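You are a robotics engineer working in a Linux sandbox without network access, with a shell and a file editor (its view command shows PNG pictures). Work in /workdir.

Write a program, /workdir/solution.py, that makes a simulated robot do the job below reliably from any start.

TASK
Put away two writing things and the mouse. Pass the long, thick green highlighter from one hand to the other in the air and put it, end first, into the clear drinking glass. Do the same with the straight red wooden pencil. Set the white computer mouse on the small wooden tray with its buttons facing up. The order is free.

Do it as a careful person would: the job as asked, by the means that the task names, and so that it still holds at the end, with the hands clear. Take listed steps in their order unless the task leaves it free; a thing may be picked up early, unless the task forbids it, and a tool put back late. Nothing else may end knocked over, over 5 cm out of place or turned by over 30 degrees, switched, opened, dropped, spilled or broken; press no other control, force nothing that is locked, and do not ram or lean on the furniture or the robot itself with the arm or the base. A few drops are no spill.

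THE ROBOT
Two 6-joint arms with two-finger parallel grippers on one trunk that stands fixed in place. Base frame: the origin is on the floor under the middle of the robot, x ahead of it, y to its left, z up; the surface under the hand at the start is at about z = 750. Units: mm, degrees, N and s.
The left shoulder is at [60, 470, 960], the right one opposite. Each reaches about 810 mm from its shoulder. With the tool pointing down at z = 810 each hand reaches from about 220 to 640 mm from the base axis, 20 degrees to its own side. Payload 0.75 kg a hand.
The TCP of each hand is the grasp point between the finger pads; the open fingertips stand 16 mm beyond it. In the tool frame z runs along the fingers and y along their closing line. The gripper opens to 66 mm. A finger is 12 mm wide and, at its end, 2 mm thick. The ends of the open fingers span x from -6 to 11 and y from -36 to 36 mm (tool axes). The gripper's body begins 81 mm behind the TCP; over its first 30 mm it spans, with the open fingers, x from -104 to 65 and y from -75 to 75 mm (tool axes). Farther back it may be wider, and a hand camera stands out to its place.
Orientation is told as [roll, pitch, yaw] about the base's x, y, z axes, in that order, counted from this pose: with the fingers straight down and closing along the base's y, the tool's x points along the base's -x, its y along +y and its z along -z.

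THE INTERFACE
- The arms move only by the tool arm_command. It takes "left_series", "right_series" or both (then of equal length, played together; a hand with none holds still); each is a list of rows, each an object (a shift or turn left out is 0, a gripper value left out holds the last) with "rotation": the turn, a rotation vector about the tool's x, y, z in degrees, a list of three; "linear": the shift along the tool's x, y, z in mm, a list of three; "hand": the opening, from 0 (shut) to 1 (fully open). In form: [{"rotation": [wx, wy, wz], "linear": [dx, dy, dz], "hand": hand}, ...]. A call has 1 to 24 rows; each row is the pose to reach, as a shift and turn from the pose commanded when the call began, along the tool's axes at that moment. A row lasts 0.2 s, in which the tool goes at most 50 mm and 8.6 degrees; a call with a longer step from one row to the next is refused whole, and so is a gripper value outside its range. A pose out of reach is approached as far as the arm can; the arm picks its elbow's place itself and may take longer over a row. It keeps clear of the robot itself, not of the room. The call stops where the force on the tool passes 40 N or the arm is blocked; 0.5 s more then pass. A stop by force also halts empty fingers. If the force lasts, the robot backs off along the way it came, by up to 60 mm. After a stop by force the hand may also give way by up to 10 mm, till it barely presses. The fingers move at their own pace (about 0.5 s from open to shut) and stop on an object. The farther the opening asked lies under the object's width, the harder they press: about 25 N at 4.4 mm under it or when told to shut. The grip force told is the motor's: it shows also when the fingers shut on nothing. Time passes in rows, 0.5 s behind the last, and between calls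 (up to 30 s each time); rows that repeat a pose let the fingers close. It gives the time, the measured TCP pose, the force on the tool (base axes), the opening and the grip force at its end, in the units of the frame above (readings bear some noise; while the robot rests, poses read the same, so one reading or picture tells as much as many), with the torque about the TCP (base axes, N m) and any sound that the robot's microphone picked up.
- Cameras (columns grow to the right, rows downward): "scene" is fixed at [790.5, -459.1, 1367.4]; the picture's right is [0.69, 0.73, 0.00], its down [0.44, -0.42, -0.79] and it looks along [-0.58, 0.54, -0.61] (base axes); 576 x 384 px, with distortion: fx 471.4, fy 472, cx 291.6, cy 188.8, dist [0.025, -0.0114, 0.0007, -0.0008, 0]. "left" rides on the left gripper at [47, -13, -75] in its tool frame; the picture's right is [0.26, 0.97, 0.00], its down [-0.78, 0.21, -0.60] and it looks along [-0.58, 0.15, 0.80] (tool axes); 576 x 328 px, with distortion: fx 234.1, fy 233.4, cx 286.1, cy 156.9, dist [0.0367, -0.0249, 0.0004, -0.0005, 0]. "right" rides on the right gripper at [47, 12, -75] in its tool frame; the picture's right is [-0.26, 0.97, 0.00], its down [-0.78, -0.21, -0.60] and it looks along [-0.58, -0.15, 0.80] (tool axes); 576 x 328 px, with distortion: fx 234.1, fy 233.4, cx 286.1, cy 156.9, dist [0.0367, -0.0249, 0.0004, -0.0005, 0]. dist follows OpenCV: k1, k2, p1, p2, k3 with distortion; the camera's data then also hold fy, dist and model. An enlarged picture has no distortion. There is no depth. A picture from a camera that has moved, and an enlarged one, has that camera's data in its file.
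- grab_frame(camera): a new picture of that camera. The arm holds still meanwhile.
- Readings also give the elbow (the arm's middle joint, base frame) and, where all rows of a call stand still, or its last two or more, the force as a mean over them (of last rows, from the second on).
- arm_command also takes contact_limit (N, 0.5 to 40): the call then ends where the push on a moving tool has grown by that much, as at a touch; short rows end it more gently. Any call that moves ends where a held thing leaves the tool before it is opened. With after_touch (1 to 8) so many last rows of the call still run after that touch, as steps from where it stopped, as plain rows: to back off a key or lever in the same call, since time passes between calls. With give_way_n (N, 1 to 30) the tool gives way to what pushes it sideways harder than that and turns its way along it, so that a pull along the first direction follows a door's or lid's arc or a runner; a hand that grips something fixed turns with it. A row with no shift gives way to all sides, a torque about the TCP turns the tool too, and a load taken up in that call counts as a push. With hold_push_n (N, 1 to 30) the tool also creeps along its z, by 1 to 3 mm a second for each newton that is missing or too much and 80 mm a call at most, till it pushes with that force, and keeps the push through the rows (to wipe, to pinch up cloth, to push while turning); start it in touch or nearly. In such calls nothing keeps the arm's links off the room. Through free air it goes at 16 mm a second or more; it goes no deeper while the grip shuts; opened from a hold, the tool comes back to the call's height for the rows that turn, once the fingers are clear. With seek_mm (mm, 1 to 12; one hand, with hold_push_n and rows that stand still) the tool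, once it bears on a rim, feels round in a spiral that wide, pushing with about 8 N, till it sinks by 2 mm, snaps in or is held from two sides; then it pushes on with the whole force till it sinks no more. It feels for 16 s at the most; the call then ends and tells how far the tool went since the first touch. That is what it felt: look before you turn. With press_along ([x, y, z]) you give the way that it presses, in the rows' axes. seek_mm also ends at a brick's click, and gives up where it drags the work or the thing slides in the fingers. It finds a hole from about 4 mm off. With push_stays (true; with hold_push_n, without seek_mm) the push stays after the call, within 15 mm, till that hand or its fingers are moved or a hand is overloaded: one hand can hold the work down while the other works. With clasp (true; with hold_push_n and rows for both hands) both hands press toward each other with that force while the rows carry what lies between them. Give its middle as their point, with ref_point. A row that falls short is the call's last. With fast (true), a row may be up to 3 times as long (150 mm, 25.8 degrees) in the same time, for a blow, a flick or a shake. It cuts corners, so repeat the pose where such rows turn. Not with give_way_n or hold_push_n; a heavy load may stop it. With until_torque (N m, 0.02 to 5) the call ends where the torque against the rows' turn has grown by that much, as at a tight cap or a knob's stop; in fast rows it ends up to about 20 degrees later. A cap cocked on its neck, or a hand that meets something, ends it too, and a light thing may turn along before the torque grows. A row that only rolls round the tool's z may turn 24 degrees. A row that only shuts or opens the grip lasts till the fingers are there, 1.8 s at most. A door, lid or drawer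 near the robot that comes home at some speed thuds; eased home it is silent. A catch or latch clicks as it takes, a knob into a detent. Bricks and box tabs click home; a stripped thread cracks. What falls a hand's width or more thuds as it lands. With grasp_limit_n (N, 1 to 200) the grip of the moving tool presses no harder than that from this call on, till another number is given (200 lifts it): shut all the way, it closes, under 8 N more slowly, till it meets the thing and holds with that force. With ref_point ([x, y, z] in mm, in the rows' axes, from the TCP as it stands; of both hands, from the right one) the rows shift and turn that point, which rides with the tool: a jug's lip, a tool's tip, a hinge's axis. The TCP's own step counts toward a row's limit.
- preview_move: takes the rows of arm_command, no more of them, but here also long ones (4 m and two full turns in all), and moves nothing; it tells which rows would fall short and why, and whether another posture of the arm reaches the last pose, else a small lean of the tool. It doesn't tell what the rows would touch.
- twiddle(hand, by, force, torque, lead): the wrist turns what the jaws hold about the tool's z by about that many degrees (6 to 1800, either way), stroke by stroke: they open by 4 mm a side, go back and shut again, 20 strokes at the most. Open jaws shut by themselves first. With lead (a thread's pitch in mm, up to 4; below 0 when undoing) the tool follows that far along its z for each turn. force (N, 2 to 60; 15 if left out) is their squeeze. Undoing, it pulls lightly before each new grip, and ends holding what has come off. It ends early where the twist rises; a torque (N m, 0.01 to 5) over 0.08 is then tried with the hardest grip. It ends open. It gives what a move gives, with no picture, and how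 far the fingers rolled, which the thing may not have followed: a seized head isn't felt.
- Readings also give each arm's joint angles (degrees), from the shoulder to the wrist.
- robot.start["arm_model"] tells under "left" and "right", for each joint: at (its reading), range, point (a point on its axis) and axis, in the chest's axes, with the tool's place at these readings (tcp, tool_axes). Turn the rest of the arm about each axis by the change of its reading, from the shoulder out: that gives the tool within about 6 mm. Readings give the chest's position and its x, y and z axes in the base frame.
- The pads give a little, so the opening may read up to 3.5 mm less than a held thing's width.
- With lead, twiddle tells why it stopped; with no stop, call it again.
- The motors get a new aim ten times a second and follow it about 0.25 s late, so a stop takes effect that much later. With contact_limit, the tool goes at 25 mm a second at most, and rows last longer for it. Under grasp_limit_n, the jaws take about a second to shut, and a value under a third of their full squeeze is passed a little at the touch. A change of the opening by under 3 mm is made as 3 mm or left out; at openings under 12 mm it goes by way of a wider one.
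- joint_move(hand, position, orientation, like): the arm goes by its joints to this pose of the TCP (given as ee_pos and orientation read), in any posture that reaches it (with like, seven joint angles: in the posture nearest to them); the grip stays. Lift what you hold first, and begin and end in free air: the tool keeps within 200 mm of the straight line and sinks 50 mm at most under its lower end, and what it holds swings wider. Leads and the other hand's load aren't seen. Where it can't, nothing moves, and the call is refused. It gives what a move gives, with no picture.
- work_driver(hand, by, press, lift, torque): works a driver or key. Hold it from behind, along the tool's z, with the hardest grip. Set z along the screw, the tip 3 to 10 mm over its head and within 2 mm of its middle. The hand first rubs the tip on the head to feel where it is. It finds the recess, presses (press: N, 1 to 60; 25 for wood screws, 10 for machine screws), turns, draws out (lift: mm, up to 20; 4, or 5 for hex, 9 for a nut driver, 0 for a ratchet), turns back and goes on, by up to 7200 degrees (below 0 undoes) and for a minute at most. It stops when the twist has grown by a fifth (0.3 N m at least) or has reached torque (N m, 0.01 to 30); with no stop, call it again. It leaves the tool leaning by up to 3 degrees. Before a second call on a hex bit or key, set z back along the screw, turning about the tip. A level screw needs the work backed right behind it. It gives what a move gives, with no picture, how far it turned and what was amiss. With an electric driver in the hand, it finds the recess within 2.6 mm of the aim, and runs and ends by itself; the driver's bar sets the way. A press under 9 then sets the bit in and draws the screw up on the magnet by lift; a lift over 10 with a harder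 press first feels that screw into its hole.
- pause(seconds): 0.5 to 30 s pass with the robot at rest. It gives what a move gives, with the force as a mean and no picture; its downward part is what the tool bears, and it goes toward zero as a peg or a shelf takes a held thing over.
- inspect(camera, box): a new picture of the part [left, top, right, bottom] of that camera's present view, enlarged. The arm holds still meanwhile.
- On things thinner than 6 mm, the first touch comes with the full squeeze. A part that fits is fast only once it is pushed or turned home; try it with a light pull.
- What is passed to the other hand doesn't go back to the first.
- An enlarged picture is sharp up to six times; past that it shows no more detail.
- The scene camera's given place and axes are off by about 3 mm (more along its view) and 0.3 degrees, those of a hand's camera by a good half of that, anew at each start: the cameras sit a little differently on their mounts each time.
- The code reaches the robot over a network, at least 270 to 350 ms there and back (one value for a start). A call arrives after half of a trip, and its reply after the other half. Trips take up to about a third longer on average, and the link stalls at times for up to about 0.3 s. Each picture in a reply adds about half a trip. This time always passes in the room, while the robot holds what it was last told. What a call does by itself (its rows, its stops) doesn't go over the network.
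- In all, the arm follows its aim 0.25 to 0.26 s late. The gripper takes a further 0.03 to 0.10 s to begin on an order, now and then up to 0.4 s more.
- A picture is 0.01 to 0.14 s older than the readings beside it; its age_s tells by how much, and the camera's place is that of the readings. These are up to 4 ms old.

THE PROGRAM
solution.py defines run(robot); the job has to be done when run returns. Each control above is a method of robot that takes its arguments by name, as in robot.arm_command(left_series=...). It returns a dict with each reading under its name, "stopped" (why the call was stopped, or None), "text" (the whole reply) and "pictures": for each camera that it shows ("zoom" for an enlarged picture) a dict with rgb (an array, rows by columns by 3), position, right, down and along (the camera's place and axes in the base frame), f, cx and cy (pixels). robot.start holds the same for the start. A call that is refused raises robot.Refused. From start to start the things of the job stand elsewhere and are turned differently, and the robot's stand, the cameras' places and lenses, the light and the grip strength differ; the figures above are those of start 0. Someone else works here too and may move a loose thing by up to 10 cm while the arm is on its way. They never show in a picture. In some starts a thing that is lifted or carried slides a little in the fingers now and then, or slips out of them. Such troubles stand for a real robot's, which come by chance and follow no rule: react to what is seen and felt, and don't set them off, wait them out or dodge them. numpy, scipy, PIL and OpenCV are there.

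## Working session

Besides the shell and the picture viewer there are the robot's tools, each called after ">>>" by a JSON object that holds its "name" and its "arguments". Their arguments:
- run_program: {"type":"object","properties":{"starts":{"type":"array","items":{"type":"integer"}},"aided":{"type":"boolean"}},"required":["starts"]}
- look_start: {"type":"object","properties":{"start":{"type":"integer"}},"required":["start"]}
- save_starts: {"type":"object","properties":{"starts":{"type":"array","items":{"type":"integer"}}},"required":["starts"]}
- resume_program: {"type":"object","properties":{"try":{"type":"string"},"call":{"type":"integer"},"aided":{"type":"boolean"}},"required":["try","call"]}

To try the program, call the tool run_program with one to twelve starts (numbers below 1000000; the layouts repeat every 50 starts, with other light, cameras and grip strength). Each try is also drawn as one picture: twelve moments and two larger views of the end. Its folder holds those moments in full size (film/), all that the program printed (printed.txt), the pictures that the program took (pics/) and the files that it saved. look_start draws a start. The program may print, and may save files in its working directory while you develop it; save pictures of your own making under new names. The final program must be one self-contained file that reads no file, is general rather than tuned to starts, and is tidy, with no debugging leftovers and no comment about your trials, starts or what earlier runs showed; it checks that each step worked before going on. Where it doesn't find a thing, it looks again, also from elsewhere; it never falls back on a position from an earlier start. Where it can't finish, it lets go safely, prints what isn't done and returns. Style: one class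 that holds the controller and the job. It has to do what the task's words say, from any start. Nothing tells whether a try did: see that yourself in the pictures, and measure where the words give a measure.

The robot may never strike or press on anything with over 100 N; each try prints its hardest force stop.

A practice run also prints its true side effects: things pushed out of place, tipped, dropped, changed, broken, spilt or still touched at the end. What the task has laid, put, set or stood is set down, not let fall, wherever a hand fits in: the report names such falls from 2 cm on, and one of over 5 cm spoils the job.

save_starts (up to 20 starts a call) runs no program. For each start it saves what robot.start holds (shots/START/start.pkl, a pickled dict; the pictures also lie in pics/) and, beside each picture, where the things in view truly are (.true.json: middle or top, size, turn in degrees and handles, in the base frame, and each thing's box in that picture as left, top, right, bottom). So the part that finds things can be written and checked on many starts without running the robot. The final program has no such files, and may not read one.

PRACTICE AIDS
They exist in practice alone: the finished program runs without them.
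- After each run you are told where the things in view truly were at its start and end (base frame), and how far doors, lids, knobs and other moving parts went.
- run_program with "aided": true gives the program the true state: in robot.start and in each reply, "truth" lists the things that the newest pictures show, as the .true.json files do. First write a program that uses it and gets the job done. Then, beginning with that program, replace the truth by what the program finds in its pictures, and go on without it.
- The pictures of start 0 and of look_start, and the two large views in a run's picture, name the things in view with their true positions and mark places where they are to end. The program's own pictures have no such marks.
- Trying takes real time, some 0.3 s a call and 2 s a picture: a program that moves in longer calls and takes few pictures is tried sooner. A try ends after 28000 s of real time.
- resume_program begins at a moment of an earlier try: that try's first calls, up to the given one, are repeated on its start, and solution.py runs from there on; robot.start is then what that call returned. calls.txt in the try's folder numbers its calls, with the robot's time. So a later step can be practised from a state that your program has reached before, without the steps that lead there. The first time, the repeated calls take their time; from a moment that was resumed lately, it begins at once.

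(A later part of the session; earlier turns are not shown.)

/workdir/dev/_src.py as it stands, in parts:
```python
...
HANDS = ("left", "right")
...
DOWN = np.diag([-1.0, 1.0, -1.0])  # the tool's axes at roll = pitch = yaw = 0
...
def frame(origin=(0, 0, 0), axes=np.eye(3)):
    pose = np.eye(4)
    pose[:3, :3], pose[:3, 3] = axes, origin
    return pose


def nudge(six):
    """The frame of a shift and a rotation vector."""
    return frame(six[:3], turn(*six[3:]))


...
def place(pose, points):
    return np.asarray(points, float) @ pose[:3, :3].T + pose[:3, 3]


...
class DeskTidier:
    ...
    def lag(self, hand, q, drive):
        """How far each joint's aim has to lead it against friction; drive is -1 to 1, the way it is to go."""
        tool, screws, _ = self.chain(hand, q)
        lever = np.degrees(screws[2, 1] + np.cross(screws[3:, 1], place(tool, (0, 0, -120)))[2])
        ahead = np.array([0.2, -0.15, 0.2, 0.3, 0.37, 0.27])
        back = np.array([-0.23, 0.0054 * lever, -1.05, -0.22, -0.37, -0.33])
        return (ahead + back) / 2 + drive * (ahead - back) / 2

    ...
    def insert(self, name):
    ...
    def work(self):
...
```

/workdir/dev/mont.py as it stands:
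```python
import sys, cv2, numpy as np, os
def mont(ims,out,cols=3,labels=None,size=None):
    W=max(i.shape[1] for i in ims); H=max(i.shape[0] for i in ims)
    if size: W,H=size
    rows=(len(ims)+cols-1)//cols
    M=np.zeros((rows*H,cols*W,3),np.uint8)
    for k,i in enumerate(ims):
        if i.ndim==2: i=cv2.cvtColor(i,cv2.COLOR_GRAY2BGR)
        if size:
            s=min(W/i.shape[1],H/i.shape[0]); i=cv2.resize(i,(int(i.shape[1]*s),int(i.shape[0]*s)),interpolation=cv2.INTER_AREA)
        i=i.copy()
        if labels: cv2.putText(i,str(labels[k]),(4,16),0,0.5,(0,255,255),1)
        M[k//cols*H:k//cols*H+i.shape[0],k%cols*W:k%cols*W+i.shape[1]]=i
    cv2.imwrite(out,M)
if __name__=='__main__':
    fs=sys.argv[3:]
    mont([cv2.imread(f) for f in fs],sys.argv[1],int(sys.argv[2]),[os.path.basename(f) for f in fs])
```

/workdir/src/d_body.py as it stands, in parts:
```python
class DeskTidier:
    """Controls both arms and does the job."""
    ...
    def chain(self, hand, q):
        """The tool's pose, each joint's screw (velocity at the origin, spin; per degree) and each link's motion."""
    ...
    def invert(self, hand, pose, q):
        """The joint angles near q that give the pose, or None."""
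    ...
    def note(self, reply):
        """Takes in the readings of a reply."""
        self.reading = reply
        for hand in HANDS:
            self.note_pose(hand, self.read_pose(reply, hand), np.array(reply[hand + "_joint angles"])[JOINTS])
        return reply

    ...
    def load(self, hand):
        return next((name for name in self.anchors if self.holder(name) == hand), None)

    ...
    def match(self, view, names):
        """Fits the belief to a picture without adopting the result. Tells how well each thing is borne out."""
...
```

```bash
cd /workdir && cat > dev/c.py <<'EOF'
"""c.py RUN START from to : calls with their replies"""
import sys,pickle,re,numpy as np
np.set_printoptions(suppress=True,precision=1,linewidth=200)
log=pickle.load(open(f'/workdir/runs/{int(sys.argv[1]):03d}_start{sys.argv[2]}/log.pkl','rb'))
for i in range(int(sys.argv[3]),int(sys.argv[4])+1):
    k,kw,r=log[i]
    h='left' if 'left_series' in kw or kw.get('hand')=='left' else 'right'
    rows=kw.get(h+'_series')
    t=r.get('text','')
    t=' | '.join(l for l in t.split('\n') if not re.match(r'(time|left_|right_|chest)',l))
    if k in('arm_command','joint_move'):
        print(i,k,h,len(rows) if rows else kw.get('position'),{a:np.round(b,1).tolist() for a,b in rows[-1].items()} if rows else '',r.get(h+'_ee_pos'),r.get(h+'_joint angles'),'F',r.get(h+'_ft_force'),'w',r.get(h+'_grip_width'),t[:int(sys.argv[5]) if sys.argv[5:] else 200])
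    else: print(i,k,kw)
EOF
python3 dev/c.py 13 1 52 60 400; sed -n '/^\[5[0-9] /p' runs/013_start1/dbg.txt | cut -c1-220
```

```text
52 arm_command left 2 {'linear': [2.1, 2.2, -6.4], 'rotation': [0.5, 0.3, -0.7]} [380.9, 37.7, 787.0] [56.2, 43.9, 0.0, 76.4, -9.4, 52.0, 35.2] F [8.9, -11.5, -7.8] w 66.0 left joints allow a turn about the tool's z of: [210.0, -140.0]
53 arm_command left 2 {'linear': [-2.2, -1.4, 6.7], 'rotation': [-0.2, -0.0, 0.2]} [382.5, 34.7, 790.3] [56.2, 43.9, 0.0, 75.8, -9.3, 52.0, 35.2] F [-6.8, 9.8, -1.7] w 66.0 left joints allow a turn about the tool's z of: [210.0, -140.0]
54 arm_command left 2 {'linear': [7.3, 4.2, 5.0], 'rotation': [-0.8, 1.0, 0.3]} [381.1, 38.6, 787.3] [56.2, 43.9, 0.0, 76.5, -9.7, 52.0, 35.3] F [6.3, -10.7, -0.6] w 66.0 left joints allow a turn about the tool's z of: [210.0, -140.0]
55 arm_command left 2 {'linear': [0.1, -2.5, 6.7], 'rotation': [0.1, 0.6, -0.3]} [382.2, 36.6, 787.2] [56.2, 44.2, 0.0, 75.9, -9.5, 52.1, 35.3] F [-9.3, 15.7, 2.9] w 66.0 left joints allow a turn about the tool's z of: [210.0, -140.0]
56 grab_frame {'camera': 'left'}
57 arm_command left 3 {'linear': [8.2, 2.4, 20.9], 'rotation': [-0.4, 0.3, 0.2]} [381.3, 38.4, 769.5] [56.2, 45.8, 0.0, 76.7, -9.9, 49.9, 35.8] F [2.5, -3.4, 6.3] w 66.0 left joints allow a turn about the tool's z of: [210.0, -140.0]
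58 arm_command left 2 {'linear': [-16.4, -6.2, -28.7], 'rotation': [1.8, -2.5, -0.5]} [381.2, 35.7, 773.2] [56.2, 45.5, 0.0, 76.3, -9.3, 50.1, 35.6] F [-1.2, 2.2, -8.1] w 66.0 left joints allow a turn about the tool's z of: [210.0, -140.0]
59 arm_command left 8 {'linear': [-0.4, 0.9, -64.1], 'rotation': [0.2, -0.2, -0.2]} [373.7, 36.9, 841.5] [56.8, 37.2, 0.0, 77.6, -8.9, 55.9, 35.5] F [11.4, -17.0, -5.9] w 66.0 left joints allow a turn about the tool's z of: [210.0, -140.0]
60 joint_move left [376.5445901204415, 32.60089397995205, 857.5013872222078]  [373.6, 37.0, 841.7] [56.8, 37.2, 0.0, 77.7, -8.9, 55.9, 35.4] F [0.7, -2.9, -0.5] w 66.0 
[55 106s] slide left [383.2  40.5 789.5] miss [ 0.5 -0.5 -0.8] [-0.  0. -0.] q [56 44 76 -9 52 35] w 66.0 F [-9.3, 15.7, 2.9] cpu 0.0
[56 106s]   see left sur 1 mous 0.95[ 0.  -0.2 -0.9] penc 1.00[-0.  -0.3 -0.8]
[58 109s]   !! send ['left'] the left arm fell short of its aim
[58 109s]   !! slide ['left'] the left arm fell short of its aim
[58 109s]   !! pick ['mouse', 'left'] the left arm fell short of its aim
[58 109s]   !! put_mouse [] the left arm fell short of its aim
[59 112s] slide left [374.8  43.  828.3] miss [ 0.5 -2.9 14.2] [ 0.8 -1.  -0.1] q [57 37 78 -9 56 35] w 66.0 F [11.4, -17.0, -5.9] cpu 0.0
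```

```bash
cd /workdir && sed -n '/^\[5[0-9] /p;/^\[6[5-9] /p;/^\[7[0-9] /p' runs/013_start13/dbg.txt | cut -c1-220
```

```text
[52 98s] slide left [341.9 113.3 771.1] miss [ 0.1  0.4 -0.9] [ 0.1 -0.1  0.1] q [51 36 94  3 49 16] w 66.0 F [6.8, -7.3, -0.5] cpu 0.0
[53 98s]   see left sur 1 mous 0.86[ 0.5 -0.2 -0.6] penc 0.82[-0.1 -0.  -0.6]
[54 100s] slide left [341.5 113.4 767.1] miss [ 0.3  0.7 -1. ] [-0.1 -0.2 -0. ] q [51 37 95  2 49 17] w 66.0 F [1.7, -1.5, 5.5] cpu 0.0
[55 101s] grip left 0 -> 56.8 32.3
[55 101s]   attach mouse left [-1.6  0.  15.7] [-1.0, 0.0, 0.0]
[57 103s]   see left sur 2 mous 0.61 REJ penc 0.95[ 0.4 -0.   0.1]
[59 105s]   see left sur 3 mous 0.70[ 2.2 -1.  -5.2] penc 0.95[0.  0.  0.1]
[59 105s]      held mous [ 0.6 -1.  10.5] ang -166.7 ('map-truth', array([-4.5,  2.1,  5.5]))
[59 105s] DONE pick ['mouse', 'left'] cpu 1
[59 105s]   !! set_aside ['mouse'] there is no free place for the mouse
[59 105s]   !! put_mouse [] there is no free place for the mouse
[59 105s] DONE recover [] cpu 0
[65 105s]   see scene sur 0 glas 0.98[-0.  0.  0.] tray 1.00[-0.  0.  0.]
[65 105s] DONE find ['tray'] cpu 0
[65 105s]   !! set_aside ['mouse'] there is no free place for the mouse
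[65 105s]   !! put_mouse [] there is no free place for the mouse
[65 105s] DONE recover [] cpu 0
[65 105s]   !! set_aside ['mouse'] there is no free place for the mouse
[66 105s]   see scene sur 3 glas 0.98[ 0.1 -0.1  0. ] mous 0.56 REJ tray 1.00[ 0. -0. -0.]
[66 105s] DONE find ['glass'] cpu 0
[67 105s]   see scene sur 0 high 0.99[-0.1 -0.   0. ] penc 1.00[-0. -0. -0.]
[67 105s] DONE find ['highlighter'] cpu 0
[67 105s] DONE plan_grasp ['highlighter'] cpu 0
[68 126s] grip left 66.0 -> 66.0 0.0
[69 130s] travel left [461.4 391.9 811. ] miss [2.5 1.3 2. ] [-0.1  0.1  0.1] q [ 10  25 105   2  50 -48] w 66.0 F [-13.9, 1.2, 2.0] cpu 0.1
[70 130s]   see left sur 0 mous 0.14 REJ
[72 132s]   see left sur 0 mous 0.15 REJ
[73 134s]   !! verify [] the highlighter is not where it was expected
[73 134s]   !! pick ['highlighter', 'left'] the highlighter is not where it was expected
[73 134s] DONE recover [] cpu 0
[74 134s]   see scene sur 0 glas 0.98[-0. -0.  0.] tray 1.00[ 0. -0. -0.]
[74 134s] DONE find ['glass'] cpu 0
[75 134s]   see scene sur 1 high 1.00[ 0.1 -0.2 -0. ] mous 0.13 REJ penc 0.00 REJ
[75 134s] DONE find ['highlighter'] cpu 0
[75 134s] DONE plan_grasp ['highlighter'] cpu 0
[76 137s] travel left [461.5 391.7 811. ] miss [-1.4 -0.7 -1.7] [ 0.1  0.  -0.3] q [ 10  25 106   2  49 -47] w 66.0 F [15.0, -2.4, -5.4] cpu 0.0
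[77 137s]   see left sur 1 mous 0.11 REJ
[79 139s]   see left sur 2 mous 0.13 REJ
```

```bash
cd /workdir && python3 dev/mont.py /tmp/a.png 2 runs/013_start13/fit_053.jpg runs/013_start13/fit_057.jpg runs/013_start13/fit_059.jpg runs/013_start13/fit_066.jpg; python3 - <<'EOF'
import pickle
log=pickle.load(open('/workdir/runs/013_start13/log.pkl','rb'))
for i in (53,57,59,66,70):
    for t in log[i][2].get('truth') or []:
        if t['name']=='computer mouse': print(i,t)
for i in range(54,60): print(i,log[i][0],log[i][2].get('left_ee_pos'),log[i][2].get('left_grip_width'))
EOF
```

```text
53 {'name': 'computer mouse', 'centre': [343.0, 113.0, 761.0], 'size': [58.0, 112.0, 21.0], 'yaw': -127.0, 'tilt': 0, 'foot_top_z': [750.0, 771.0]}
57 {'name': 'computer mouse', 'centre': [343.0, 112.0, 796.0], 'size': [58.0, 112.0, 21.0], 'yaw': -127.0, 'tilt': 1, 'foot_top_z': [785.0, 807.0]}
59 {'name': 'computer mouse', 'centre': [344.0, 111.0, 797.0], 'size': [58.0, 112.0, 21.0], 'yaw': -127.0, 'tilt': 1, 'foot_top_z': [786.0, 808.0]}
66 {'name': 'computer mouse', 'centre': [345.0, 109.0, 802.0], 'size': [58.0, 112.0, 21.0], 'yaw': -127.0, 'tilt': 1, 'foot_top_z': [791.0, 814.0]}
70 {'name': 'computer mouse', 'centre': [347.0, 106.0, 761.0], 'size': [58.0, 112.0, 21.0], 'yaw': -127.0, 'tilt': 0, 'foot_top_z': [750.0, 771.0]}
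54 arm_command [341.9, 115.4, 767.6] 66.0
55 arm_command [340.9, 114.8, 767.3] 56.8
56 arm_command [341.3, 113.4, 802.9] 56.8
57 grab_frame None None
58 pause [341.7, 113.1, 803.8] 56.8
59 grab_frame None None
```

View /tmp/a.png

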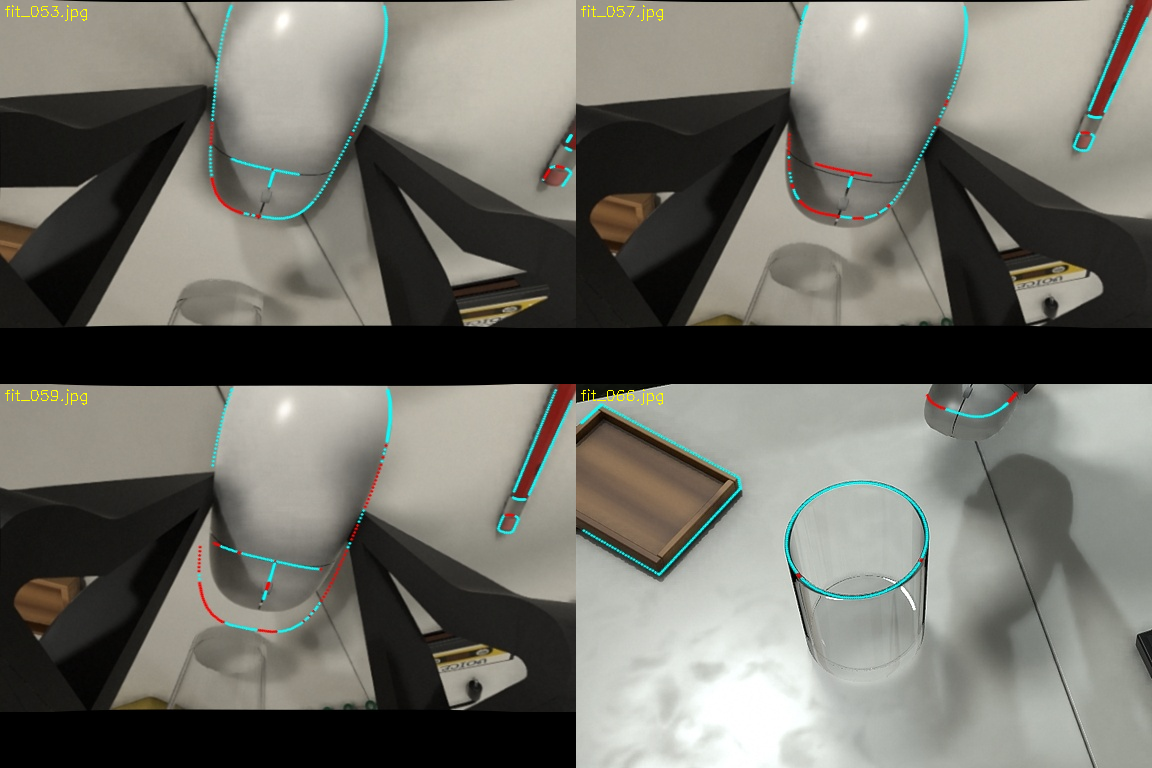

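```bash
cd /workdir && python3 dev/s.py 13 14 17 18 | grep -v "fell short" | grep -v "\] slide" | cut -c1-220 | head -50; python3 dev/s.py 13 27 1 | grep -v "fell short" | grep -v "\] slide" | cut -c1-220 | head -20
```

```text
== 013_start14
[142 261s]   !! verify [] the highlighter is not where it was expected
[148 267s]   adopt highlighter scene True [374.  336.  758.5] sup 0.97 (array([381. , 331.6, 758.5]), [-0.82, 0.57, 0.0])
[320 573s]   adopt pencil scene True [ 518.  -176.4  835.2] sup 0.00 (array([ 490.3, -155.9,  835.5]), [-0.2, 0.27, 0.94])
== 013_start17
[271 535s] STOP stopped in row 1 (left hand): the force on the tool passed its limit at 40 N (the readings are from after the stop); the commanded pose is now the measured one
[283 552s]   !! verify [] the pencil is not where it was expected
[291 560s]   !! verify [] the pencil is not where it was expected
[299 568s]   !! verify [] the pencil is not where it was expected
[307 576s]   !! verify [] the pencil is not where it was expected
[315 584s]   !! verify [] the pencil is not where it was expected
[323 593s]   !! verify [] the pencil is not where it was expected
[331 601s]   !! verify [] the pencil is not where it was expected
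== 013_start18
[95 158s] STOP stopped in row 1 (left hand): the force on the tool passed its limit at 40 N (the readings are from after the stop); the commanded pose is now the measured one
[95 158s]   !! pick ['highlighter', 'left'] the left hand missed the highlighter
[242 420s]   !! verify [] the pencil is not where it was expected
[249 431s]   adopt pencil scene True [316.  26. 754.] sup 1.00 (array([321. ,  31.7, 754. ]), [-0.77, -0.64, 0.0])
[267 462s]   !! pick ['pencil', 'left'] the left hand missed the pencil
[273 474s]   see scene sur 21 glas 1.00[-0.1  0.6 -0. ] penc 0.78[ 4.1 -5.2  0. ]
== 013_start1
[109 203s] DONE set_aside ['mouse'] cpu 0
[152 281s] STOP stopped in row 1 (left hand): the force on the tool passed its limit at 40 N (the readings are from after the stop); the commanded pose is now the measured one
[263 522s] DONE set_aside ['highlighter'] cpu 1
== 013_start27
[217 392s] slid high [1.1 0.4 3.3] 0 deg
[397 760s] DONE set_aside ['pencil'] cpu 1
```

```bash
cd /workdir && sed -n '/^\[26[0-9] /p;/^\[27[0-9] /p;/^\[28[0-3] /p' runs/013_start17/dbg.txt | cut -c1-200; python3 dev/c.py 13 17 269 272 300
```

```text
[260 519s] travel right [ 300.1 -469.9 1080. ] miss [-1.  -1.1 -0.4] [ 0.1  0.2 -0.1] q [  0 -22 108   1  95   3] w 30.8 F [7.8, 0.7, 0.9] cpu 0.1
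[261 523s] travel left [284.  278.5 811. ] miss [-0.6 -0.1  1. ] [-0.  -0.3 -0.3] q [ 40   9 133   2  37 -47] w 65.8 F [1.0, -2.5, 7.4] cpu 0.0
[262 523s]   see left sur 5 mous 0.98[ 0.8  1.4 -0.9] penc 1.00[ 1.2  1.  -0.4] tray 1.00[ 0.6  1.5 -0.6]
[263 526s] grip left 22 -> 21.7 0.0
[266 530s] slide left [284.  279.2 788. ] miss [-0.1 -0.3 -1.1] [-0.  -0.  -0.3] q [ 40  13 134   2  32 -47] w 21.7 F [8.4, -9.2, -6.5] cpu 0.0
[267 530s]   see left sur 0 mous 1.00[ 0.1  0.4 -0.2] penc 1.00[ 0.3  0.5 -0.1]
[268 532s] slide left [284.2 279.5 771. ] miss [ 0.7 -0.5  0.4] [-0.4 -0.3 -0.2] q [ 40  16 134   2  29 -47] w 21.7 F [3.0, -3.8, 7.3] cpu 0.0
[269 532s]   see left sur 0 penc 0.97[ 0.2  0.2 -0. ]
[270 534s] slide left [284.3 279.8 763. ] miss [ 3.5 -3.1  3.6] [-0.6 -0.5  0.3] q [ 40  17 134   2  28 -48] w 22.4 F [-12.3, 13.7, 17.7] cpu 0.0
[271 535s] STOP stopped in row 1 (left hand): the force on the tool passed its limit at 40 N (the readings are from after the stop); the commanded pose is now the measured one
[271 535s] grip left 0 -> 10.4 0.1
[271 535s]   attach pencil left [-17.9   0.   12.4] [-1.0, 0.0, 0.0]
[273 537s]   see left sur 1 penc 0.51 REJ tray 1.00[-0.  -0.1 -0.1]
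[275 539s]   see left sur 5 penc 1.00[ 0.9 -0.9 14.7] tray 1.00[-0.  -0.1 -0. ]
[275 539s]      held penc [-17.   -0.9  27.1] ang -179.1 ('map-truth', array([-1.6,  2. , 25.2]))
[275 539s] DONE pick ['pencil', 'left'] cpu 1
[275 539s] DONE plan_meeting ['pencil'] cpu 0
[276 542s] grip right 66.0 -> 65.8 0.0
[277 546s] travel left [351.2 113.6 894.9] miss [-2.4 -2.6  3.8] [ 0.3 -0.1 -0.2] q [ 67  18 110 -56  49  13] w 10.4 F [-3.9, 10.9, 2.6] cpu 0.1
[278 546s]   see left sur 0 high 0.90[-0.5 -0.  -0.4] mous 1.00[-0.5  0.  -0.2] penc 0.00 REJ
[279 546s]   see scene sur 1 mous 0.98[-0.  0. -0.] penc 0.06 REJ tray 1.00[-0. -0.  0.]
[281 549s]   see left sur 0 high 0.90[ 0.  -0.1  0.1] mous 1.00[-0.  -0.   0.1] penc 0.00 REJ
[282 549s]   see scene sur 1 mous 0.90[-0. -0. -0.] penc 0.10 REJ tray 1.00[-0. -0.  0.]
[283 552s]   !! verify [] the pencil is not where it was expected
[283 552s]   !! hand_over ['pencil'] the pencil is not where it was expected
[283 552s] DONE recover [] cpu 0
269 grab_frame {'camera': 'left'}
270 arm_command left 3 {'linear': [-8.2, 5.8, 4.8], 'rotation': [-0.9, -0.8, 0.4]} [287.1, 278.9, 767.1] [39.5, 17.3, 0.0, 133.7, 1.8, 27.5, -47.8] F [-12.3, 13.7, 17.7] w 22.4 left joints allow a turn about the tool's z of: [120.0, -220.0]
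271 arm_command left 3 {'hand': 0.0} [284.8, 278.0, 766.8] [39.9, 17.2, 0.0, 133.7, 1.9, 28.0, -47.4] F [-0.6, 2.2, -0.3] w 10.4 left joints allow a turn about the tool's z of: [120.0, -220.0] | stops so far: 1, the hardest at 40 N | stopped in row 1 (left hand): the force on the tool passed its limit at 40 N (the readings are from after the stop); the commanded pose is now the measured one
272 arm_command left 5 {'linear': [-7.1, 1.6, -46.7], 'rotation': [-0.6, -0.9, 0.5]} [282.1, 276.2, 805.4] [40.5, 10.2, 0.0, 132.8, 1.5, 36.3, -46.8] F [-1.1, 1.1, -12.0] w 10.4 left joints allow a turn about the tool's z of: [120.0, -220.0] | stops so far: 1, the hardest at 40 N
```

```bash
cd /workdir && sed -n '/^\[8[5-9] /p;/^\[9[0-6] /p' runs/013_start18/dbg.txt | cut -c1-200; python3 dev/c.py 13 18 93 96 300;  sed -n '/^\[25[4-9] /p;/^\[26[0-9] /p' runs/013_start18/dbg.txt | cut -c1-200; python3 dev/c.py 13 1 150 153 300
```

```text
[86 148s] slide left [465.7 217.3 788. ] miss [ 0.7 -0.9  0.1] [0.1 0.  0. ] q [ 32  38  87   0  55 102] w 31.1 F [-2.3, 2.4, -1.5] cpu 0.0
[87 148s]   see left sur 1 high 0.98[ 0.  -0.1 -0.7]
[92 155s] slide left [465.9 217.1 771. ] miss [0.5 0.3 0.2] [0.1 0.  0. ] q [ 32  40  87   0  53 102] w 31.1 F [11.1, -7.1, -1.3] cpu 0.0
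[93 155s]   see left sur 0 high 0.98[-0.   0.2 -0.4]
[94 157s] slide left [465.8 217.1 763. ] miss [ 1.4 -1.7  4.2] [0.5 0.1 0. ] q [ 32  41  87   0  52 102] w 31.9 F [-18.1, 13.5, 10.4] cpu 0.0
[95 158s] STOP stopped in row 1 (left hand): the force on the tool passed its limit at 40 N (the readings are from after the stop); the commanded pose is now the measured one
[95 158s] grip left 0 -> 22.1 0.3
[95 158s]   !! pick ['highlighter', 'left'] the left hand missed the highlighter
[96 161s] slide left [466.4 215.1 822.1] miss [-1.1 -0.  10.8] [ 0.1 -0.  -0.1] q [ 32  33  86   0  60 103] w 21.8 F [-3.3, 2.7, -8.7] cpu 0.0
93 grab_frame {'camera': 'left'}
94 arm_command left 3 {'linear': [2.6, -3.5, 12.6], 'rotation': [0.0, 0.0, -0.1]} [466.6, 215.3, 766.1] [32.0, 40.6, 0.0, 87.0, 0.1, 51.9, 102.1] F [-18.1, 13.5, 10.4] w 31.9 left joints allow a turn about the tool's z of: [270.0, -70.0]
95 arm_command left 3 {'hand': 0.0} [466.1, 214.8, 766.0] [32.1, 40.7, 0.0, 86.9, 0.2, 52.1, 102.5] F [8.0, -5.4, 0.7] w 22.1 left joints allow a turn about the tool's z of: [270.0, -70.0] | stops so far: 1, the hardest at 40 N | stopped in row 1 (left hand): the force on the tool passed its limit at 40 N (the readings are from after the stop); the commanded pose is now the measured one
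96 arm_command left 8 {'linear': [2.9, -5.2, -80.0], 'rotation': [2.1, 0.5, -0.2]} [464.9, 214.8, 831.5] [32.2, 33.5, 0.0, 85.6, 0.1, 60.5, 102.6] F [-3.3, 2.7, -8.7] w 21.8 left joints allow a turn about the tool's z of: [270.0, -70.0] | stops so far: 1, the hardest at 40 N
[257 450s] slide left [337.5  46.2 788. ] miss [ 0. -0. -1.] [0.1 0.  0.2] q [ 57  43  77   0  60 -88] w 22.1 F [-11.4, 17.3, 3.8] cpu 0.0
[258 450s]   see left sur 0 penc 1.00[ 0.1 -0.   0.1]
[264 458s] slide left [337.6  46.3 771. ] miss [ 0.3 -0.5  7.7] [-0.8  0.1  0. ] q [ 57  44  78   0  57 -87] w 22.1 F [-10.6, 17.2, 2.9] cpu 0.0
[265 458s]   see left sur 0 penc 1.00[-0.1 -0.1 -0. ]
[266 460s] slide left [337.5  46.3 763. ] miss [ 0.3 -1.7 10. ] [-0.8 -0.1  0. ] q [ 57  44  78   0  57 -87] w 22.1 F [-5.0, 7.9, 4.3] cpu 0.0
[267 462s] grip left 0 -> 0.0 20.9
[267 462s]   !! pick ['pencil', 'left'] the left hand missed the pencil
[268 463s] grip left 12.0 -> 12.2 0.4
[269 466s] slide left [338.2  44.3 828.8] miss [-1.2  0.7  9.3] [-0.2 -0.   0.1] q [ 57  38  77   0  64 -88] w 12.0 F [-1.9, 2.2, -8.7] cpu 0.0
150 grab_frame {'camera': 'left'}
151 arm_command left 2 {'linear': [1.4, -1.5, 7.7], 'rotation': [-0.2, -0.2, 0.3]} [326.0, 263.0, 765.5] [38.9, 22.4, 0.0, 123.8, -3.1, 33.6, 40.7] F [-0.7, 2.3, 17.4] w 31.5 left joints allow a turn about the tool's z of: [210.0, -130.0]
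152 arm_command left 3 {'hand': 0.0} [325.9, 263.5, 765.5] [38.8, 22.4, 0.0, 123.8, -3.1, 33.7, 40.5] F [1.0, -1.0, 2.6] w 14.8 left joints allow a turn about the tool's z of: [210.0, -130.0] | stops so far: 1, the hardest at 40 N | stopped in row 1 (left hand): the force on the tool passed its limit at 40 N (the readings are from after the stop); the commanded pose is now the measured one
153 arm_command left 5 {'linear': [-11.3, -4.3, -53.6], 'rotation': [1.1, -2.2, -0.6]} [331.6, 260.7, 810.1] [38.9, 15.6, 0.0, 122.4, -3.3, 40.8, 40.7] F [0.5, -0.4, -11.0] w 15.5 left joints allow a turn about the tool's z of: [210.0, -130.0] | stops so far: 1, the hardest at 40 N
```

```bash
cd /workdir && python3 dev/c.py 13 18 255 267 400; python3 dev/mont.py /tmp/a.png 2 runs/013_start18/fit_258.jpg runs/013_start18/fit_265.jpg; ls runs/013_start18/film; grep -n "" runs/013_start18/calls.txt | sed -n '262,270p' | cut -c1-200
```

```text
255 arm_command left 2 {'linear': [-1.6, 7.4, -0.4], 'rotation': [-1.1, 0.2, 0.7]} [335.9, 48.5, 788.5] [56.8, 42.5, 0.0, 78.2, 0.0, 59.5, -87.3] F [-9.4, 15.3, 3.0] w 22.1 left joints allow a turn about the tool's z of: [80.0, -260.0] | stops so far: 1, the hardest at 40 N
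256 arm_command left 2 {'linear': [1.2, -1.1, 2.6], 'rotation': [0.8, -0.2, -0.3]} [336.1, 48.5, 786.2] [56.7, 42.9, 0.0, 77.8, 0.3, 59.7, -87.7] F [-12.4, 16.9, 2.4] w 22.1 left joints allow a turn about the tool's z of: [80.0, -260.0] | stops so far: 1, the hardest at 40 N
257 arm_command left 2 {'linear': [-0.5, 2.6, 0.2], 'rotation': [-0.5, 0.4, 0.5]} [337.9, 46.7, 785.0] [56.7, 43.3, 0.0, 77.3, 0.1, 59.6, -87.6] F [-11.4, 17.3, 3.8] w 22.1 left joints allow a turn about the tool's z of: [80.0, -260.0] | stops so far: 1, the hardest at 40 N
258 grab_frame {'camera': 'left'}
259 arm_command left 4 {'linear': [0.5, -9.4, 14.4], 'rotation': [0.8, 0.0, -0.0]} [336.3, 49.4, 774.6] [56.7, 43.8, 0.0, 78.7, 0.1, 57.7, -87.6] F [2.7, -3.2, 5.8] w 22.1 left joints allow a turn about the tool's z of: [80.0, -260.0] | stops so far: 1, the hardest at 40 N
260 arm_command left 2 {'linear': [-1.1, 6.7, -0.2], 'rotation': [-0.9, -0.3, -0.1]} [337.0, 48.0, 771.5] [56.7, 44.4, 0.0, 78.2, 0.0, 57.6, -87.5] F [-10.7, 17.9, 3.5] w 22.1 left joints allow a turn about the tool's z of: [80.0, -260.0] | stops so far: 1, the hardest at 40 N
261 arm_command left 2 {'linear': [1.1, 1.4, 2.6], 'rotation': [-0.0, -0.2, -0.4]} [338.4, 45.7, 770.4] [56.7, 44.6, 0.0, 78.0, 0.1, 56.9, -87.4] F [-5.2, 6.9, 5.2] w 22.1 left joints allow a turn about the tool's z of: [80.0, -260.0] | stops so far: 1, the hardest at 40 N
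262 arm_command left 2 {'linear': [-1.0, -3.5, 1.4], 'rotation': [1.2, 0.3, 0.4]} [336.2, 49.0, 766.6] [56.7, 45.3, 0.0, 77.6, 0.1, 58.2, -87.4] F [-10.5, 14.8, 3.0] w 22.1 left joints allow a turn about the tool's z of: [80.0, -260.0] | stops so far: 1, the hardest at 40 N
263 arm_command left 2 {'linear': [-0.2, 3.4, -26.9], 'rotation': [-2.8, -0.1, 0.0]} [336.2, 48.3, 777.6] [56.8, 43.4, 0.0, 78.8, 0.0, 57.6, -87.2] F [13.8, -19.4, -6.9] w 22.1 left joints allow a turn about the tool's z of: [80.0, -260.0] | stops so far: 1, the hardest at 40 N
264 arm_command left 2 {'linear': [2.0, -0.1, 17.4], 'rotation': [1.1, 0.1, -0.2]} [338.3, 46.3, 776.7] [56.8, 43.7, 0.0, 78.4, -0.1, 57.2, -87.2] F [-10.6, 17.2, 2.9] w 22.1 left joints allow a turn about the tool's z of: [80.0, -260.0] | stops so far: 1, the hardest at 40 N
265 grab_frame {'camera': 'left'}
266 arm_command left 3 {'linear': [-0.8, -1.1, 8.0], 'rotation': [0.3, -0.2, 0.2]} [338.2, 45.1, 771.0] [56.7, 44.4, 0.0, 78.3, 0.1, 56.5, -87.4] F [-5.0, 7.9, 4.3] w 22.1 left joints allow a turn about the tool's z of: [80.0, -260.0] | stops so far: 1, the hardest at 40 N
267 arm_command left 3 {'hand': 0.0} [338.8, 44.1, 772.0] [56.8, 44.4, 0.0, 78.0, 0.1, 56.7, -87.4] F [-9.6, 14.3, 6.0] w 0.0 left joints allow a turn about the tool's z of: [80.0, -260.0] | stops so far: 1, the hardest at 40 N
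00_0s.png
01_27s.png
02_63s.png
03_89s.png
04_115s.png
05_146s.png
06_197s.png
07_244s.png
08_307s.png
09_381s.png
10_482s.png
11_599s.png
262:262 455.8 s arm_command
263:263 457.0 s arm_command
264:264 458.2 s arm_command
265:265 458.5 s grab_frame
266:266 460.2 s arm_command
267:267 461.8 s arm_command
268:268 463.2 s arm_command
269:269 465.6 s arm_command
270:270 470.6 s arm_command
```

View /workdir/runs/013_start18/film.png

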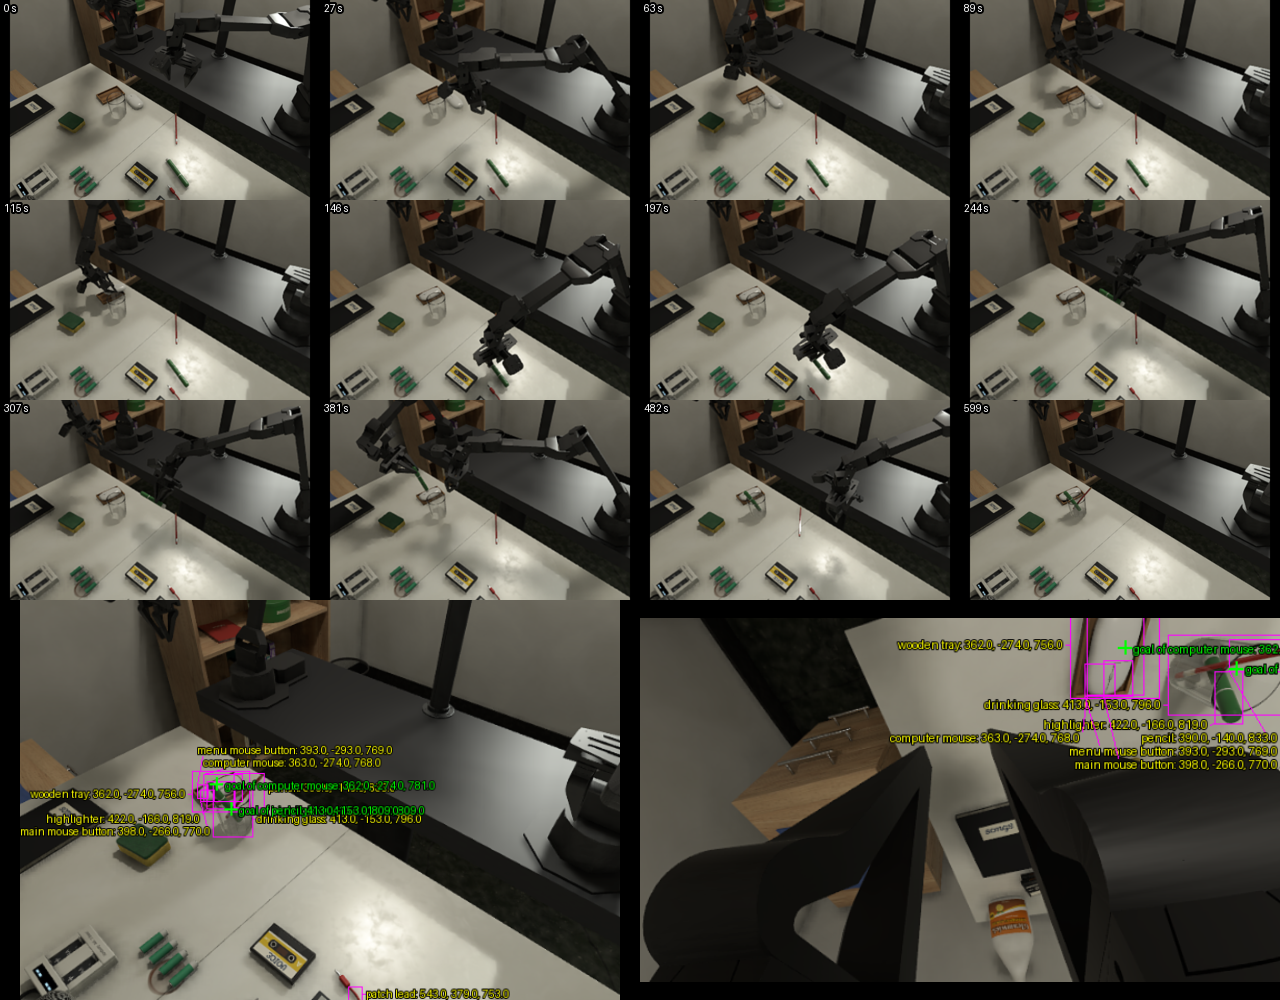

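```bash
cd /workdir && ls dev && cat > dev/lagdata.py <<'EOF'
"""reconstructs aims and readings in joint space"""
import sys,pickle,glob,numpy as np
sys.path.insert(0,'/workdir')
src=''.join(open(f).read() for f in sorted(glob.glob('/workdir/src/[a-g]_*.py')))
S={}; exec(src,S); globals().update({k:v for k,v in S.items() if not k.startswith('__')})
np.set_printoptions(suppress=True,precision=2,linewidth=220)
def data(d):
    log=pickle.load(open(d+'/log.pkl','rb'))
    job=DeskTidier(Record(start=log[0][2]))
    cmd={h:None for h in HANDS}; out=[]
    for i,(k,kw,r) in enumerate(log[1:],1):
        if k not in('arm_command','joint_move','pause'): continue
        q0={h:job.arms[h].q.copy() for h in HANDS}
        job.note(r)
        if k=='pause': continue
        if k=='joint_move':
            h=kw['hand']; cmd[h]=frame(kw['position'],Rotation.from_euler('xyz',kw['orientation'],degrees=True).as_matrix()@DOWN); n=0; path=[]
        else:
            h='left' if 'left_series' in kw else 'right'; rows=kw[h+'_series']; n=len(rows)
            if cmd[h] is None: continue
            path=[cmd[h]]+[cmd[h]@nudge(np.r_[x.get('linear',[0,0,0]),x.get('rotation',[0,0,0])]) for x in rows]
            cmd[h]=path[-1]
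        if r.get('stopped'): cmd[h]=None; continue
        q=job.arms[h].q; a=job.invert(h,cmd[h],q)
        if a is None: continue
        tool,screws,_=job.chain(h,q)
        lever=np.degrees(screws[2,1]+np.cross(screws[3:,1],place(tool,(0,0,-120)))[2])
        lever3=np.degrees(screws[2,2]+np.cross(screws[3:,2],place(tool,(0,0,-120)))[2])
        out.append(Record(i=i,h=h,n=n,k=k,q=q.copy(),dq=q-q0[h],aim=a,lag=a-q,lever=lever,lever3=lever3,lo=job.lag(h,q,-1),hi=job.lag(h,q,1),w=r[h+'_grip_width'],gf=r[h+'_grip_force'],z=tool[2,3],grip='hand' in (kw.get(h+'_series') or [{}])[0]))
    return out
if __name__=='__main__':
    for o in data(f'/workdir/runs/{int(sys.argv[1]):03d}_start{sys.argv[2]}'):
        if int(sys.argv[3])<=o.i<=int(sys.argv[4]): print(o.i,o.h[0],o.n,'q',o.q[:3],'dq',o.dq,'lag',o.lag,'band2',o.lo[1].round(2),o.hi[1])
EOF
python3 dev/lagdata.py 13 18 250 267
```

```text
_src.py
a.png
b.png
b1.py
b2.py
base.py
c.py
cal.pkl
collect007.py
err0.pkl
err4.pkl
fing.py
fr2.py
fric.py
g1.py
k1.py
k2.py
kin.py
lib.py
m0.png
m18.png
m9.png
mont.py
off.py
ortho.py
p1.py
p2.py
p3.py
s.py
shape.py
summ.py
t.py
t1.py
t2.py
t3.py
t4.py
t5.py
t6.py
t7.py
tail.py
vis.py
```

```bash
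cd /workdir && python3 - <<'EOF'
import sys; sys.argv=['x']; sys.path.insert(0,'dev')
from lagdata import *
D=data('/workdir/runs/013_start18'); print(len(D),[ (o.i,o.h[0]) for o in D][-60:])
EOF
grep -n "joint_move" runs/013_start18/calls.txt
```

```text
142 [(170, 'r'), (171, 'r'), (172, 'r'), (175, 'r'), (176, 'r'), (177, 'r'), (178, 'r'), (179, 'r'), (180, 'r'), (185, 'r'), (186, 'r'), (189, 'r'), (190, 'r'), (193, 'r'), (194, 'r'), (195, 'r'), (198, 'r'), (199, 'r'), (200, 'r'), (201, 'r'), (202, 'r'), (203, 'r'), (204, 'r'), (211, 'r'), (212, 'r'), (213, 'r'), (214, 'r'), (220, 'r'), (221, 'r'), (224, 'r'), (225, 'r'), (226, 'r'), (229, 'r'), (230, 'r'), (231, 'r'), (235, 'r'), (236, 'r'), (291, 'r'), (295, 'r'), (296, 'r'), (299, 'r'), (300, 'r'), (301, 'r'), (302, 'r'), (305, 'r'), (306, 'r'), (307, 'r'), (310, 'r'), (311, 'r'), (312, 'r'), (313, 'r'), (320, 'r'), (321, 'r'), (327, 'r'), (330, 'r'), (333, 'r'), (334, 'r'), (335, 'r'), (339, 'r'), (340, 'r')]
1:1 2.0 s joint_move
2:2 4.0 s joint_move
139:139 232.1 s joint_move
156:156 264.2 s joint_move
178:178 302.4 s joint_move
```

```bash
cd /workdir && ls runs/013_start13/pics | head -30 | tr '\n' ' '; cat dev/off.py | head -60; du -sh runs; df -h /workdir | tail -1; nproc
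```

```text
000_left.json 000_left.png 000_right.json 000_right.png 000_scene.json 000_scene.png 003_scene.json 003_scene.png 004_zoom.json 004_zoom.png 005_zoom.json 005_zoom.png 006_zoom.json 006_zoom.png 007_zoom.json 007_zoom.png 008_zoom.json 008_zoom.png 011_left.json 011_left.png 013_left.json 013_left.png 016_left.json 016_left.png 020_left.json 020_left.png 024_left.json 024_left.png 027_left.json 027_left.png import sys,json,pickle,time; sys.path.insert(0,'/workdir/dev')
src=''.join(open(f'/workdir/src/{n}.py').read() for n in('a_geometry','b_shapes','c_pictures','d_body','e_moving','f_seeing','g_job')); exec(compile(src,'/workdir/dev/_src.py','exec')); open('/workdir/dev/_src.py','w').write(src)
from mont import mont
np.set_printoptions(suppress=True,precision=2,linewidth=200)
NAME={'highlighter':'highlighter','pencil':'pencil','drinking glass':'glass','computer mouse':'mouse','wooden tray':'tray'}
def truth(s):
    T={}
    for c in ('scene','left','right'):
        for t in json.load(open(f'/workdir/shots/{s}/pics/000_{c}.true.json'))['things']:
            if t['name'] in NAME:
                n=NAME[t['name']]; T[n]=frame((*t['centre'][:2],TABLE+THINGS[n].lift),turn(0,0,t['yaw']+(90 if n=='mouse' else 0)))
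    return T
def mkview(c,rep,cam):
    p=list(rep['pictures'].values())[0] if len(rep['pictures'])==1 else rep['pictures'][cam]
    v=develop(p); v.camera=cam; v.rgb=p['rgb']
    if p.get('dist') is not None:
        K=np.array([[v.focal[0],0,v.centre[0]],[0,v.focal[1],v.centre[1]],[0,0,1]]); v.rgb=cv2.undistort(p['rgb'],K,np.array(p['dist']))
    if cam!='scene': c.note_pose(cam,v.pose@inv(c.arms[cam].mount),c.arms[cam].q)
    return v
def draw(v,fit):
    im=v.rgb[:,:,::-1].copy()
    for e in fit.edges:
        for u,q in zip(e.where,e.quality): cv2.circle(im,(int(u[0]*8),int(u[1]*8)),6,(255,255,0) if q>.3 else (0,0,255),-1,cv2.LINE_AA,3)
    return im
927M	runs
/dev/vda        252G  2.4G   79G   3% /
2
```

```bash
cd /workdir && cat runs/013_start13/pics/057_left.json; echo; cat runs/013_start13/pics/066_zoom.json; echo; ls runs/013_start13/pics | grep -v json | wc -l; python3 - <<'EOF'
import pickle
log=pickle.load(open('/workdir/runs/013_start13/log.pkl','rb'))
print({k:v for k,v in log[0][2]['pictures']['left'].items() if k!='rgb'})
print(log[57][2].keys())
print(log[57][2]['truth'])
EOF
```

```text
97
{'position': array([ 367.9,  339.3, 1141. ]), 'right': array([-0.2541,  0.9672,  0.0065]), 'down': array([0.7808, 0.2011, 0.5914]), 'along': array([ 0.5706,  0.1554, -0.8064]), 'f': 234.1, 'cx': 286.1, 'cy': 156.9, 'fy': 233.4, 'dist': array([ 0.0367, -0.0249,  0.0004, -0.0005,  0.    ]), 'model': 'radial', 'age_s': 0.034}
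dict_keys(['stopped', 'text', 'taken', 'truth'])
[{'name': 'highlighter', 'centre': [472.0, 371.0, 758.0], 'size': [122.0, 17.0, 17.0], 'yaw': 120.0, 'tilt': 0, 'foot_top_z': [750.0, 767.0]}, {'name': 'drinking glass', 'centre': [483.0, -3.0, 796.0], 'size': [80.0, 78.0, 92.0], 'yaw': 147.0, 'tilt': 0, 'foot_top_z': [750.0, 842.0]}, {'name': 'pencil', 'centre': [340.0, 243.0, 754.0], 'size': [172.0, 8.0, 8.0], 'yaw': 170.0, 'tilt': 0, 'foot_top_z': [750.0, 758.0]}, {'name': 'computer mouse', 'centre': [343.0, 112.0, 796.0], 'size': [58.0, 112.0, 21.0], 'yaw': -127.0, 'tilt': 1, 'foot_top_z': [785.0, 807.0]}, {'name': 'wooden tray', 'centre': [339.0, -128.0, 756.0], 'size': [120.0, 80.0, 12.0], 'yaw': 42.0, 'tilt': 0, 'foot_top_z': [750.0, 762.0]}, {'name': 'scroll wheel', 'centre': [366.0, 95.0, 799.0], 'moves': 'turns', 'axis': [-0.6, -0.8, -0.01], 'pivot': [366.0, 95.0, 799.0], 'now': -0.0, 'shut_open': [0.0, 360.0]}, {'name': 'menu mouse button', 'centre': [362.0, 82.0, 797.0], 'handles': [[363.0, 82.0, 804.0]], 'moves': 'slides', 'axis': [0.01, 0.01, -1.0], 'now': -0.0, 'shut_open': [0.0, 1.0]}, {'name': 'main mouse button', 'centre': [378.0, 103.0, 797.0], 'handles': [[377.0, 102.0, 804.0]], 'moves': 'slides', 'axis': [0.01, 0.01, -1.0], 'now': -0.0, 'shut_open': [0.0, 1.0]}, {'name': 'cassette', 'centre': [565.0, 200.0, 756.0], 'size': [100.0, 64.0, 12.0], 'yaw': -87.0, 'tilt': 0, 'foot_top_z': [750.0, 762.0]}, {'name': 'patch lead plug', 'centre': [531.0, 307.0, 755.0], 'size': [10.0, 10.0, 36.0], 'yaw': -11.0, 'tilt': 90, 'foot_top_z': [750.0, 760.0]}, {'name': 'recorder stop key', 'centre': [605.0, 326.0, 806.0], 'handles': [[605.0, 326.0, 809.0]], 'moves': 'slides', 'axis': [0.0, 0.0, -1.0], 'now': -0.0, 'shut_open': [0.0, 3.0]}, {'name': 'microphone plug', 'centre':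 [676.0, 225.0, 756.0], 'size': [13.0, 13.0, 32.0], 'yaw': -90.0, 'tilt': 90, 'foot_top_z': [750.0, 763.0]}, {'name': 'recorder forward key', 'centre': [605.0, 353.0, 806.0], 'handles': [[605.0, 353.0, 809.0]], 'moves': 'slides', 'axis': [0.0, 0.0, -1.0], 'now': -0.0, 'shut_open': [0.0, 3.0]}, {'name': 'rechargeable battery', 'centre': [700.0, 100.0, 757.0], 'size': [14.0, 50.0, 15.0], 'yaw': -90.0, 'tilt': 0, 'foot_top_z': [750.0, 764.0]}, {'name': 'rechargeable battery', 'centre': [700.0, 70.0, 757.0], 'size': [14.0, 50.0, 15.0], 'yaw': -90.0, 'tilt': 0, 'foot_top_z': [750.0, 764.0]}, {'name': 'rechargeable battery', 'centre': [700.0, 40.0, 757.0], 'size': [14.0, 50.0, 15.0], 'yaw': -90.0, 'tilt': 0, 'foot_top_z': [750.0, 764.0]}]cat: runs/013_start13/pics/057_left.json: No such file or directory
cat: runs/013_start13/pics/066_zoom.json: No such file or directory
```

```bash
cd /workdir && ls runs/013_start13/pics | grep png | tr '\n' ' '; grep -n -E "grab|inspect" runs/013_start13/calls.txt | cut -d: -f1 | tr '\n' ' '; cat runs/013_start13/pics/008_zoom.json; cat runs/013_start13/pics/011_left.json
```

```text
000_left.png 000_right.png 000_scene.png 003_scene.png 004_zoom.png 005_zoom.png 006_zoom.png 007_zoom.png 008_zoom.png 011_left.png 013_left.png 016_left.png 020_left.png 024_left.png 027_left.png 031_right.png 033_right.png 036_right.png 041_right.png 044_right.png 046_right.png 049_zoom.png 050_zoom.png 051_zoom.png 052_zoom.png 053_zoom.png 054_zoom.png 055_zoom.png 058_left.png 061_left.png 066_left.png 071_left.png 073_left.png 074_zoom.png 076_zoom.png 077_zoom.png 078_zoom.png 080_zoom.png 081_zoom.png 082_zoom.png 084_zoom.png 088_left.png 090_left.png 092_zoom.png 093_zoom.png 095_left.png 098_left.png 100_zoom.png 101_zoom.png 103_left.png 106_left.png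 108_zoom.png 109_zoom.png 111_left.png 113_left.png 116_zoom.png 117_zoom.png 119_left.png 121_left.png 123_zoom.png 124_zoom.png 127_left.png 129_left.png 131_zoom.png 132_zoom.png 134_left.png 137_left.png 139_zoom.png 140_zoom.png 141_scene.png 142_zoom.png 144_left.png 146_left.png 149_zoom.png 150_zoom.png 152_left.png 154_left.png 156_zoom.png 157_zoom.png 160_left.png 162_left.png 164_zoom.png 165_zoom.png 167_left.png 169_left.png 172_zoom.png 173_zoom.png 175_left.png 177_left.png 179_zoom.png 180_zoom.png 182_left.png 185_left.png 187_zoom.png 188_zoom.png 190_left.png 192_left.png 3 4 5 6 7 8 10 12 14 17 20 22 25 27 29 32 34 36 38 39 40 41 42 43 44 46 49 53 57 59 60 61 62 63 64 65 66 67 70 72 74 75 77 79 81 82 84 86 88 89 91 93 95 96 98 100 102 103 105 107 109 110 112 114 116 117 118 119 121 123 125 126 128 130 132 133 135 137 139 140 142 144 146 147 149 151 153 154 156 158 160 161 163 165 {"position": [956.2, -67.5, 1474.9], "right": [0.2759, 0.9612, 0.0], "down": [0.6471, -0.1857, -0.7394], "along": [-0.7107, 0.204, -0.6732], "f": 1360.2, "cx": 411.3, "cy": -65.9, "age_s": 0.029}{"position": [306.7, 294.8, 1103.6], "right": [0.3588, 0.9333, 0.0121], "down": [0.766, -0.3018, 0.5675], "along": [0.5333, -0.1944, -0.8233], "f": 234.1, "cx": 286.1, "cy": 156.9, "fy": 233.4, "dist": [0.0367, -0.0249, 0.0004, -0.0005, 0], "model": "radial", "age_s": 0.04}
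```

```bash
cd /workdir && mkdir -p cases && cp -r src dev/src013 && cat > dev/replay.py <<'EOF'
"""replay.py RUN SRCDIR : replays a run with the source that made it and saves the state before each absorb/adopt"""
import sys,glob,json,pickle,copy,os,numpy as np
from PIL import Image
def load_pic(f):
    p=json.load(open(f[:-4]+'.json')); p['rgb']=np.array(Image.open(f).convert('RGB')); return p
if __name__=='__main__':
    src=''.join(open(f).read() for f in sorted(glob.glob(sys.argv[2]+'/[a-g]_*.py'))); exec(src)
    class Refused(Exception): pass
    class End(BaseException): pass
    class Fake:
        def __init__(s,d):
            s.log=pickle.load(open(d+'/log.pkl','rb')); s.start=s.log[0][2]; s.n=0; s.Refused=Refused
            s.files=[f for f in sorted(glob.glob(d+'/pics/*.png')) if '/000_' not in f]; s.k=0; s.truth=None
        def __getattr__(s,k):
            def f(**kw):
                s.n+=1
                if s.n>=len(s.log) or s.log[s.n][0]!=k: raise End(f'{s.n} {k}')
                r=dict(s.log[s.n][2])
                if k in('grab_frame','inspect'):
                    s.file=s.files[s.k]; s.k+=1; r['pictures']={'zoom' if k=='inspect' else kw['camera']:load_pic(s.file)}; s.truth=r.get('truth')
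                return r
            return f
    for d in sorted(glob.glob(f'/workdir/runs/{int(sys.argv[1]):03d}_start*')):
        R=Fake(d); job=DeskTidier(R); cases=[]
        orig=DeskTidier.absorb
        def absorb(view,names,job=job):
            cases.append(dict(n=R.n,file=R.file,camera=view.camera,names=list(names),truth=R.truth,
                state=copy.deepcopy({k:v for k,v in vars(job).items() if k in('arms','mean','cov','anchors','slots','done','takers')}),
                reading={k:v for k,v in job.reading.items() if 'grip' in k}))
            return orig(job,view,names)
        job.absorb=absorb
        try: job.work()
        except End as e: print('diverged',e)
        print(d,len(cases),R.n,len(R.log)); pickle.dump(cases,open('cases/'+os.path.basename(d)+'.pkl','wb'))
EOF
time python3 dev/replay.py 13 dev/src013 2>&1 | grep -E "runs/|diverged|Error|line"
```

```text
/workdir/runs/013_start1 123 373 374
diverged 58 arm_command
/workdir/runs/013_start13 23 58 169
/workdir/runs/013_start14 107 320 321
diverged 137 grab_frame
/workdir/runs/013_start17 39 137 340
/workdir/runs/013_start18 109 340 341
/workdir/runs/013_start27 120 400 401
real	3m0.965s
user	4m58.259s
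sys	0m1.765s
```

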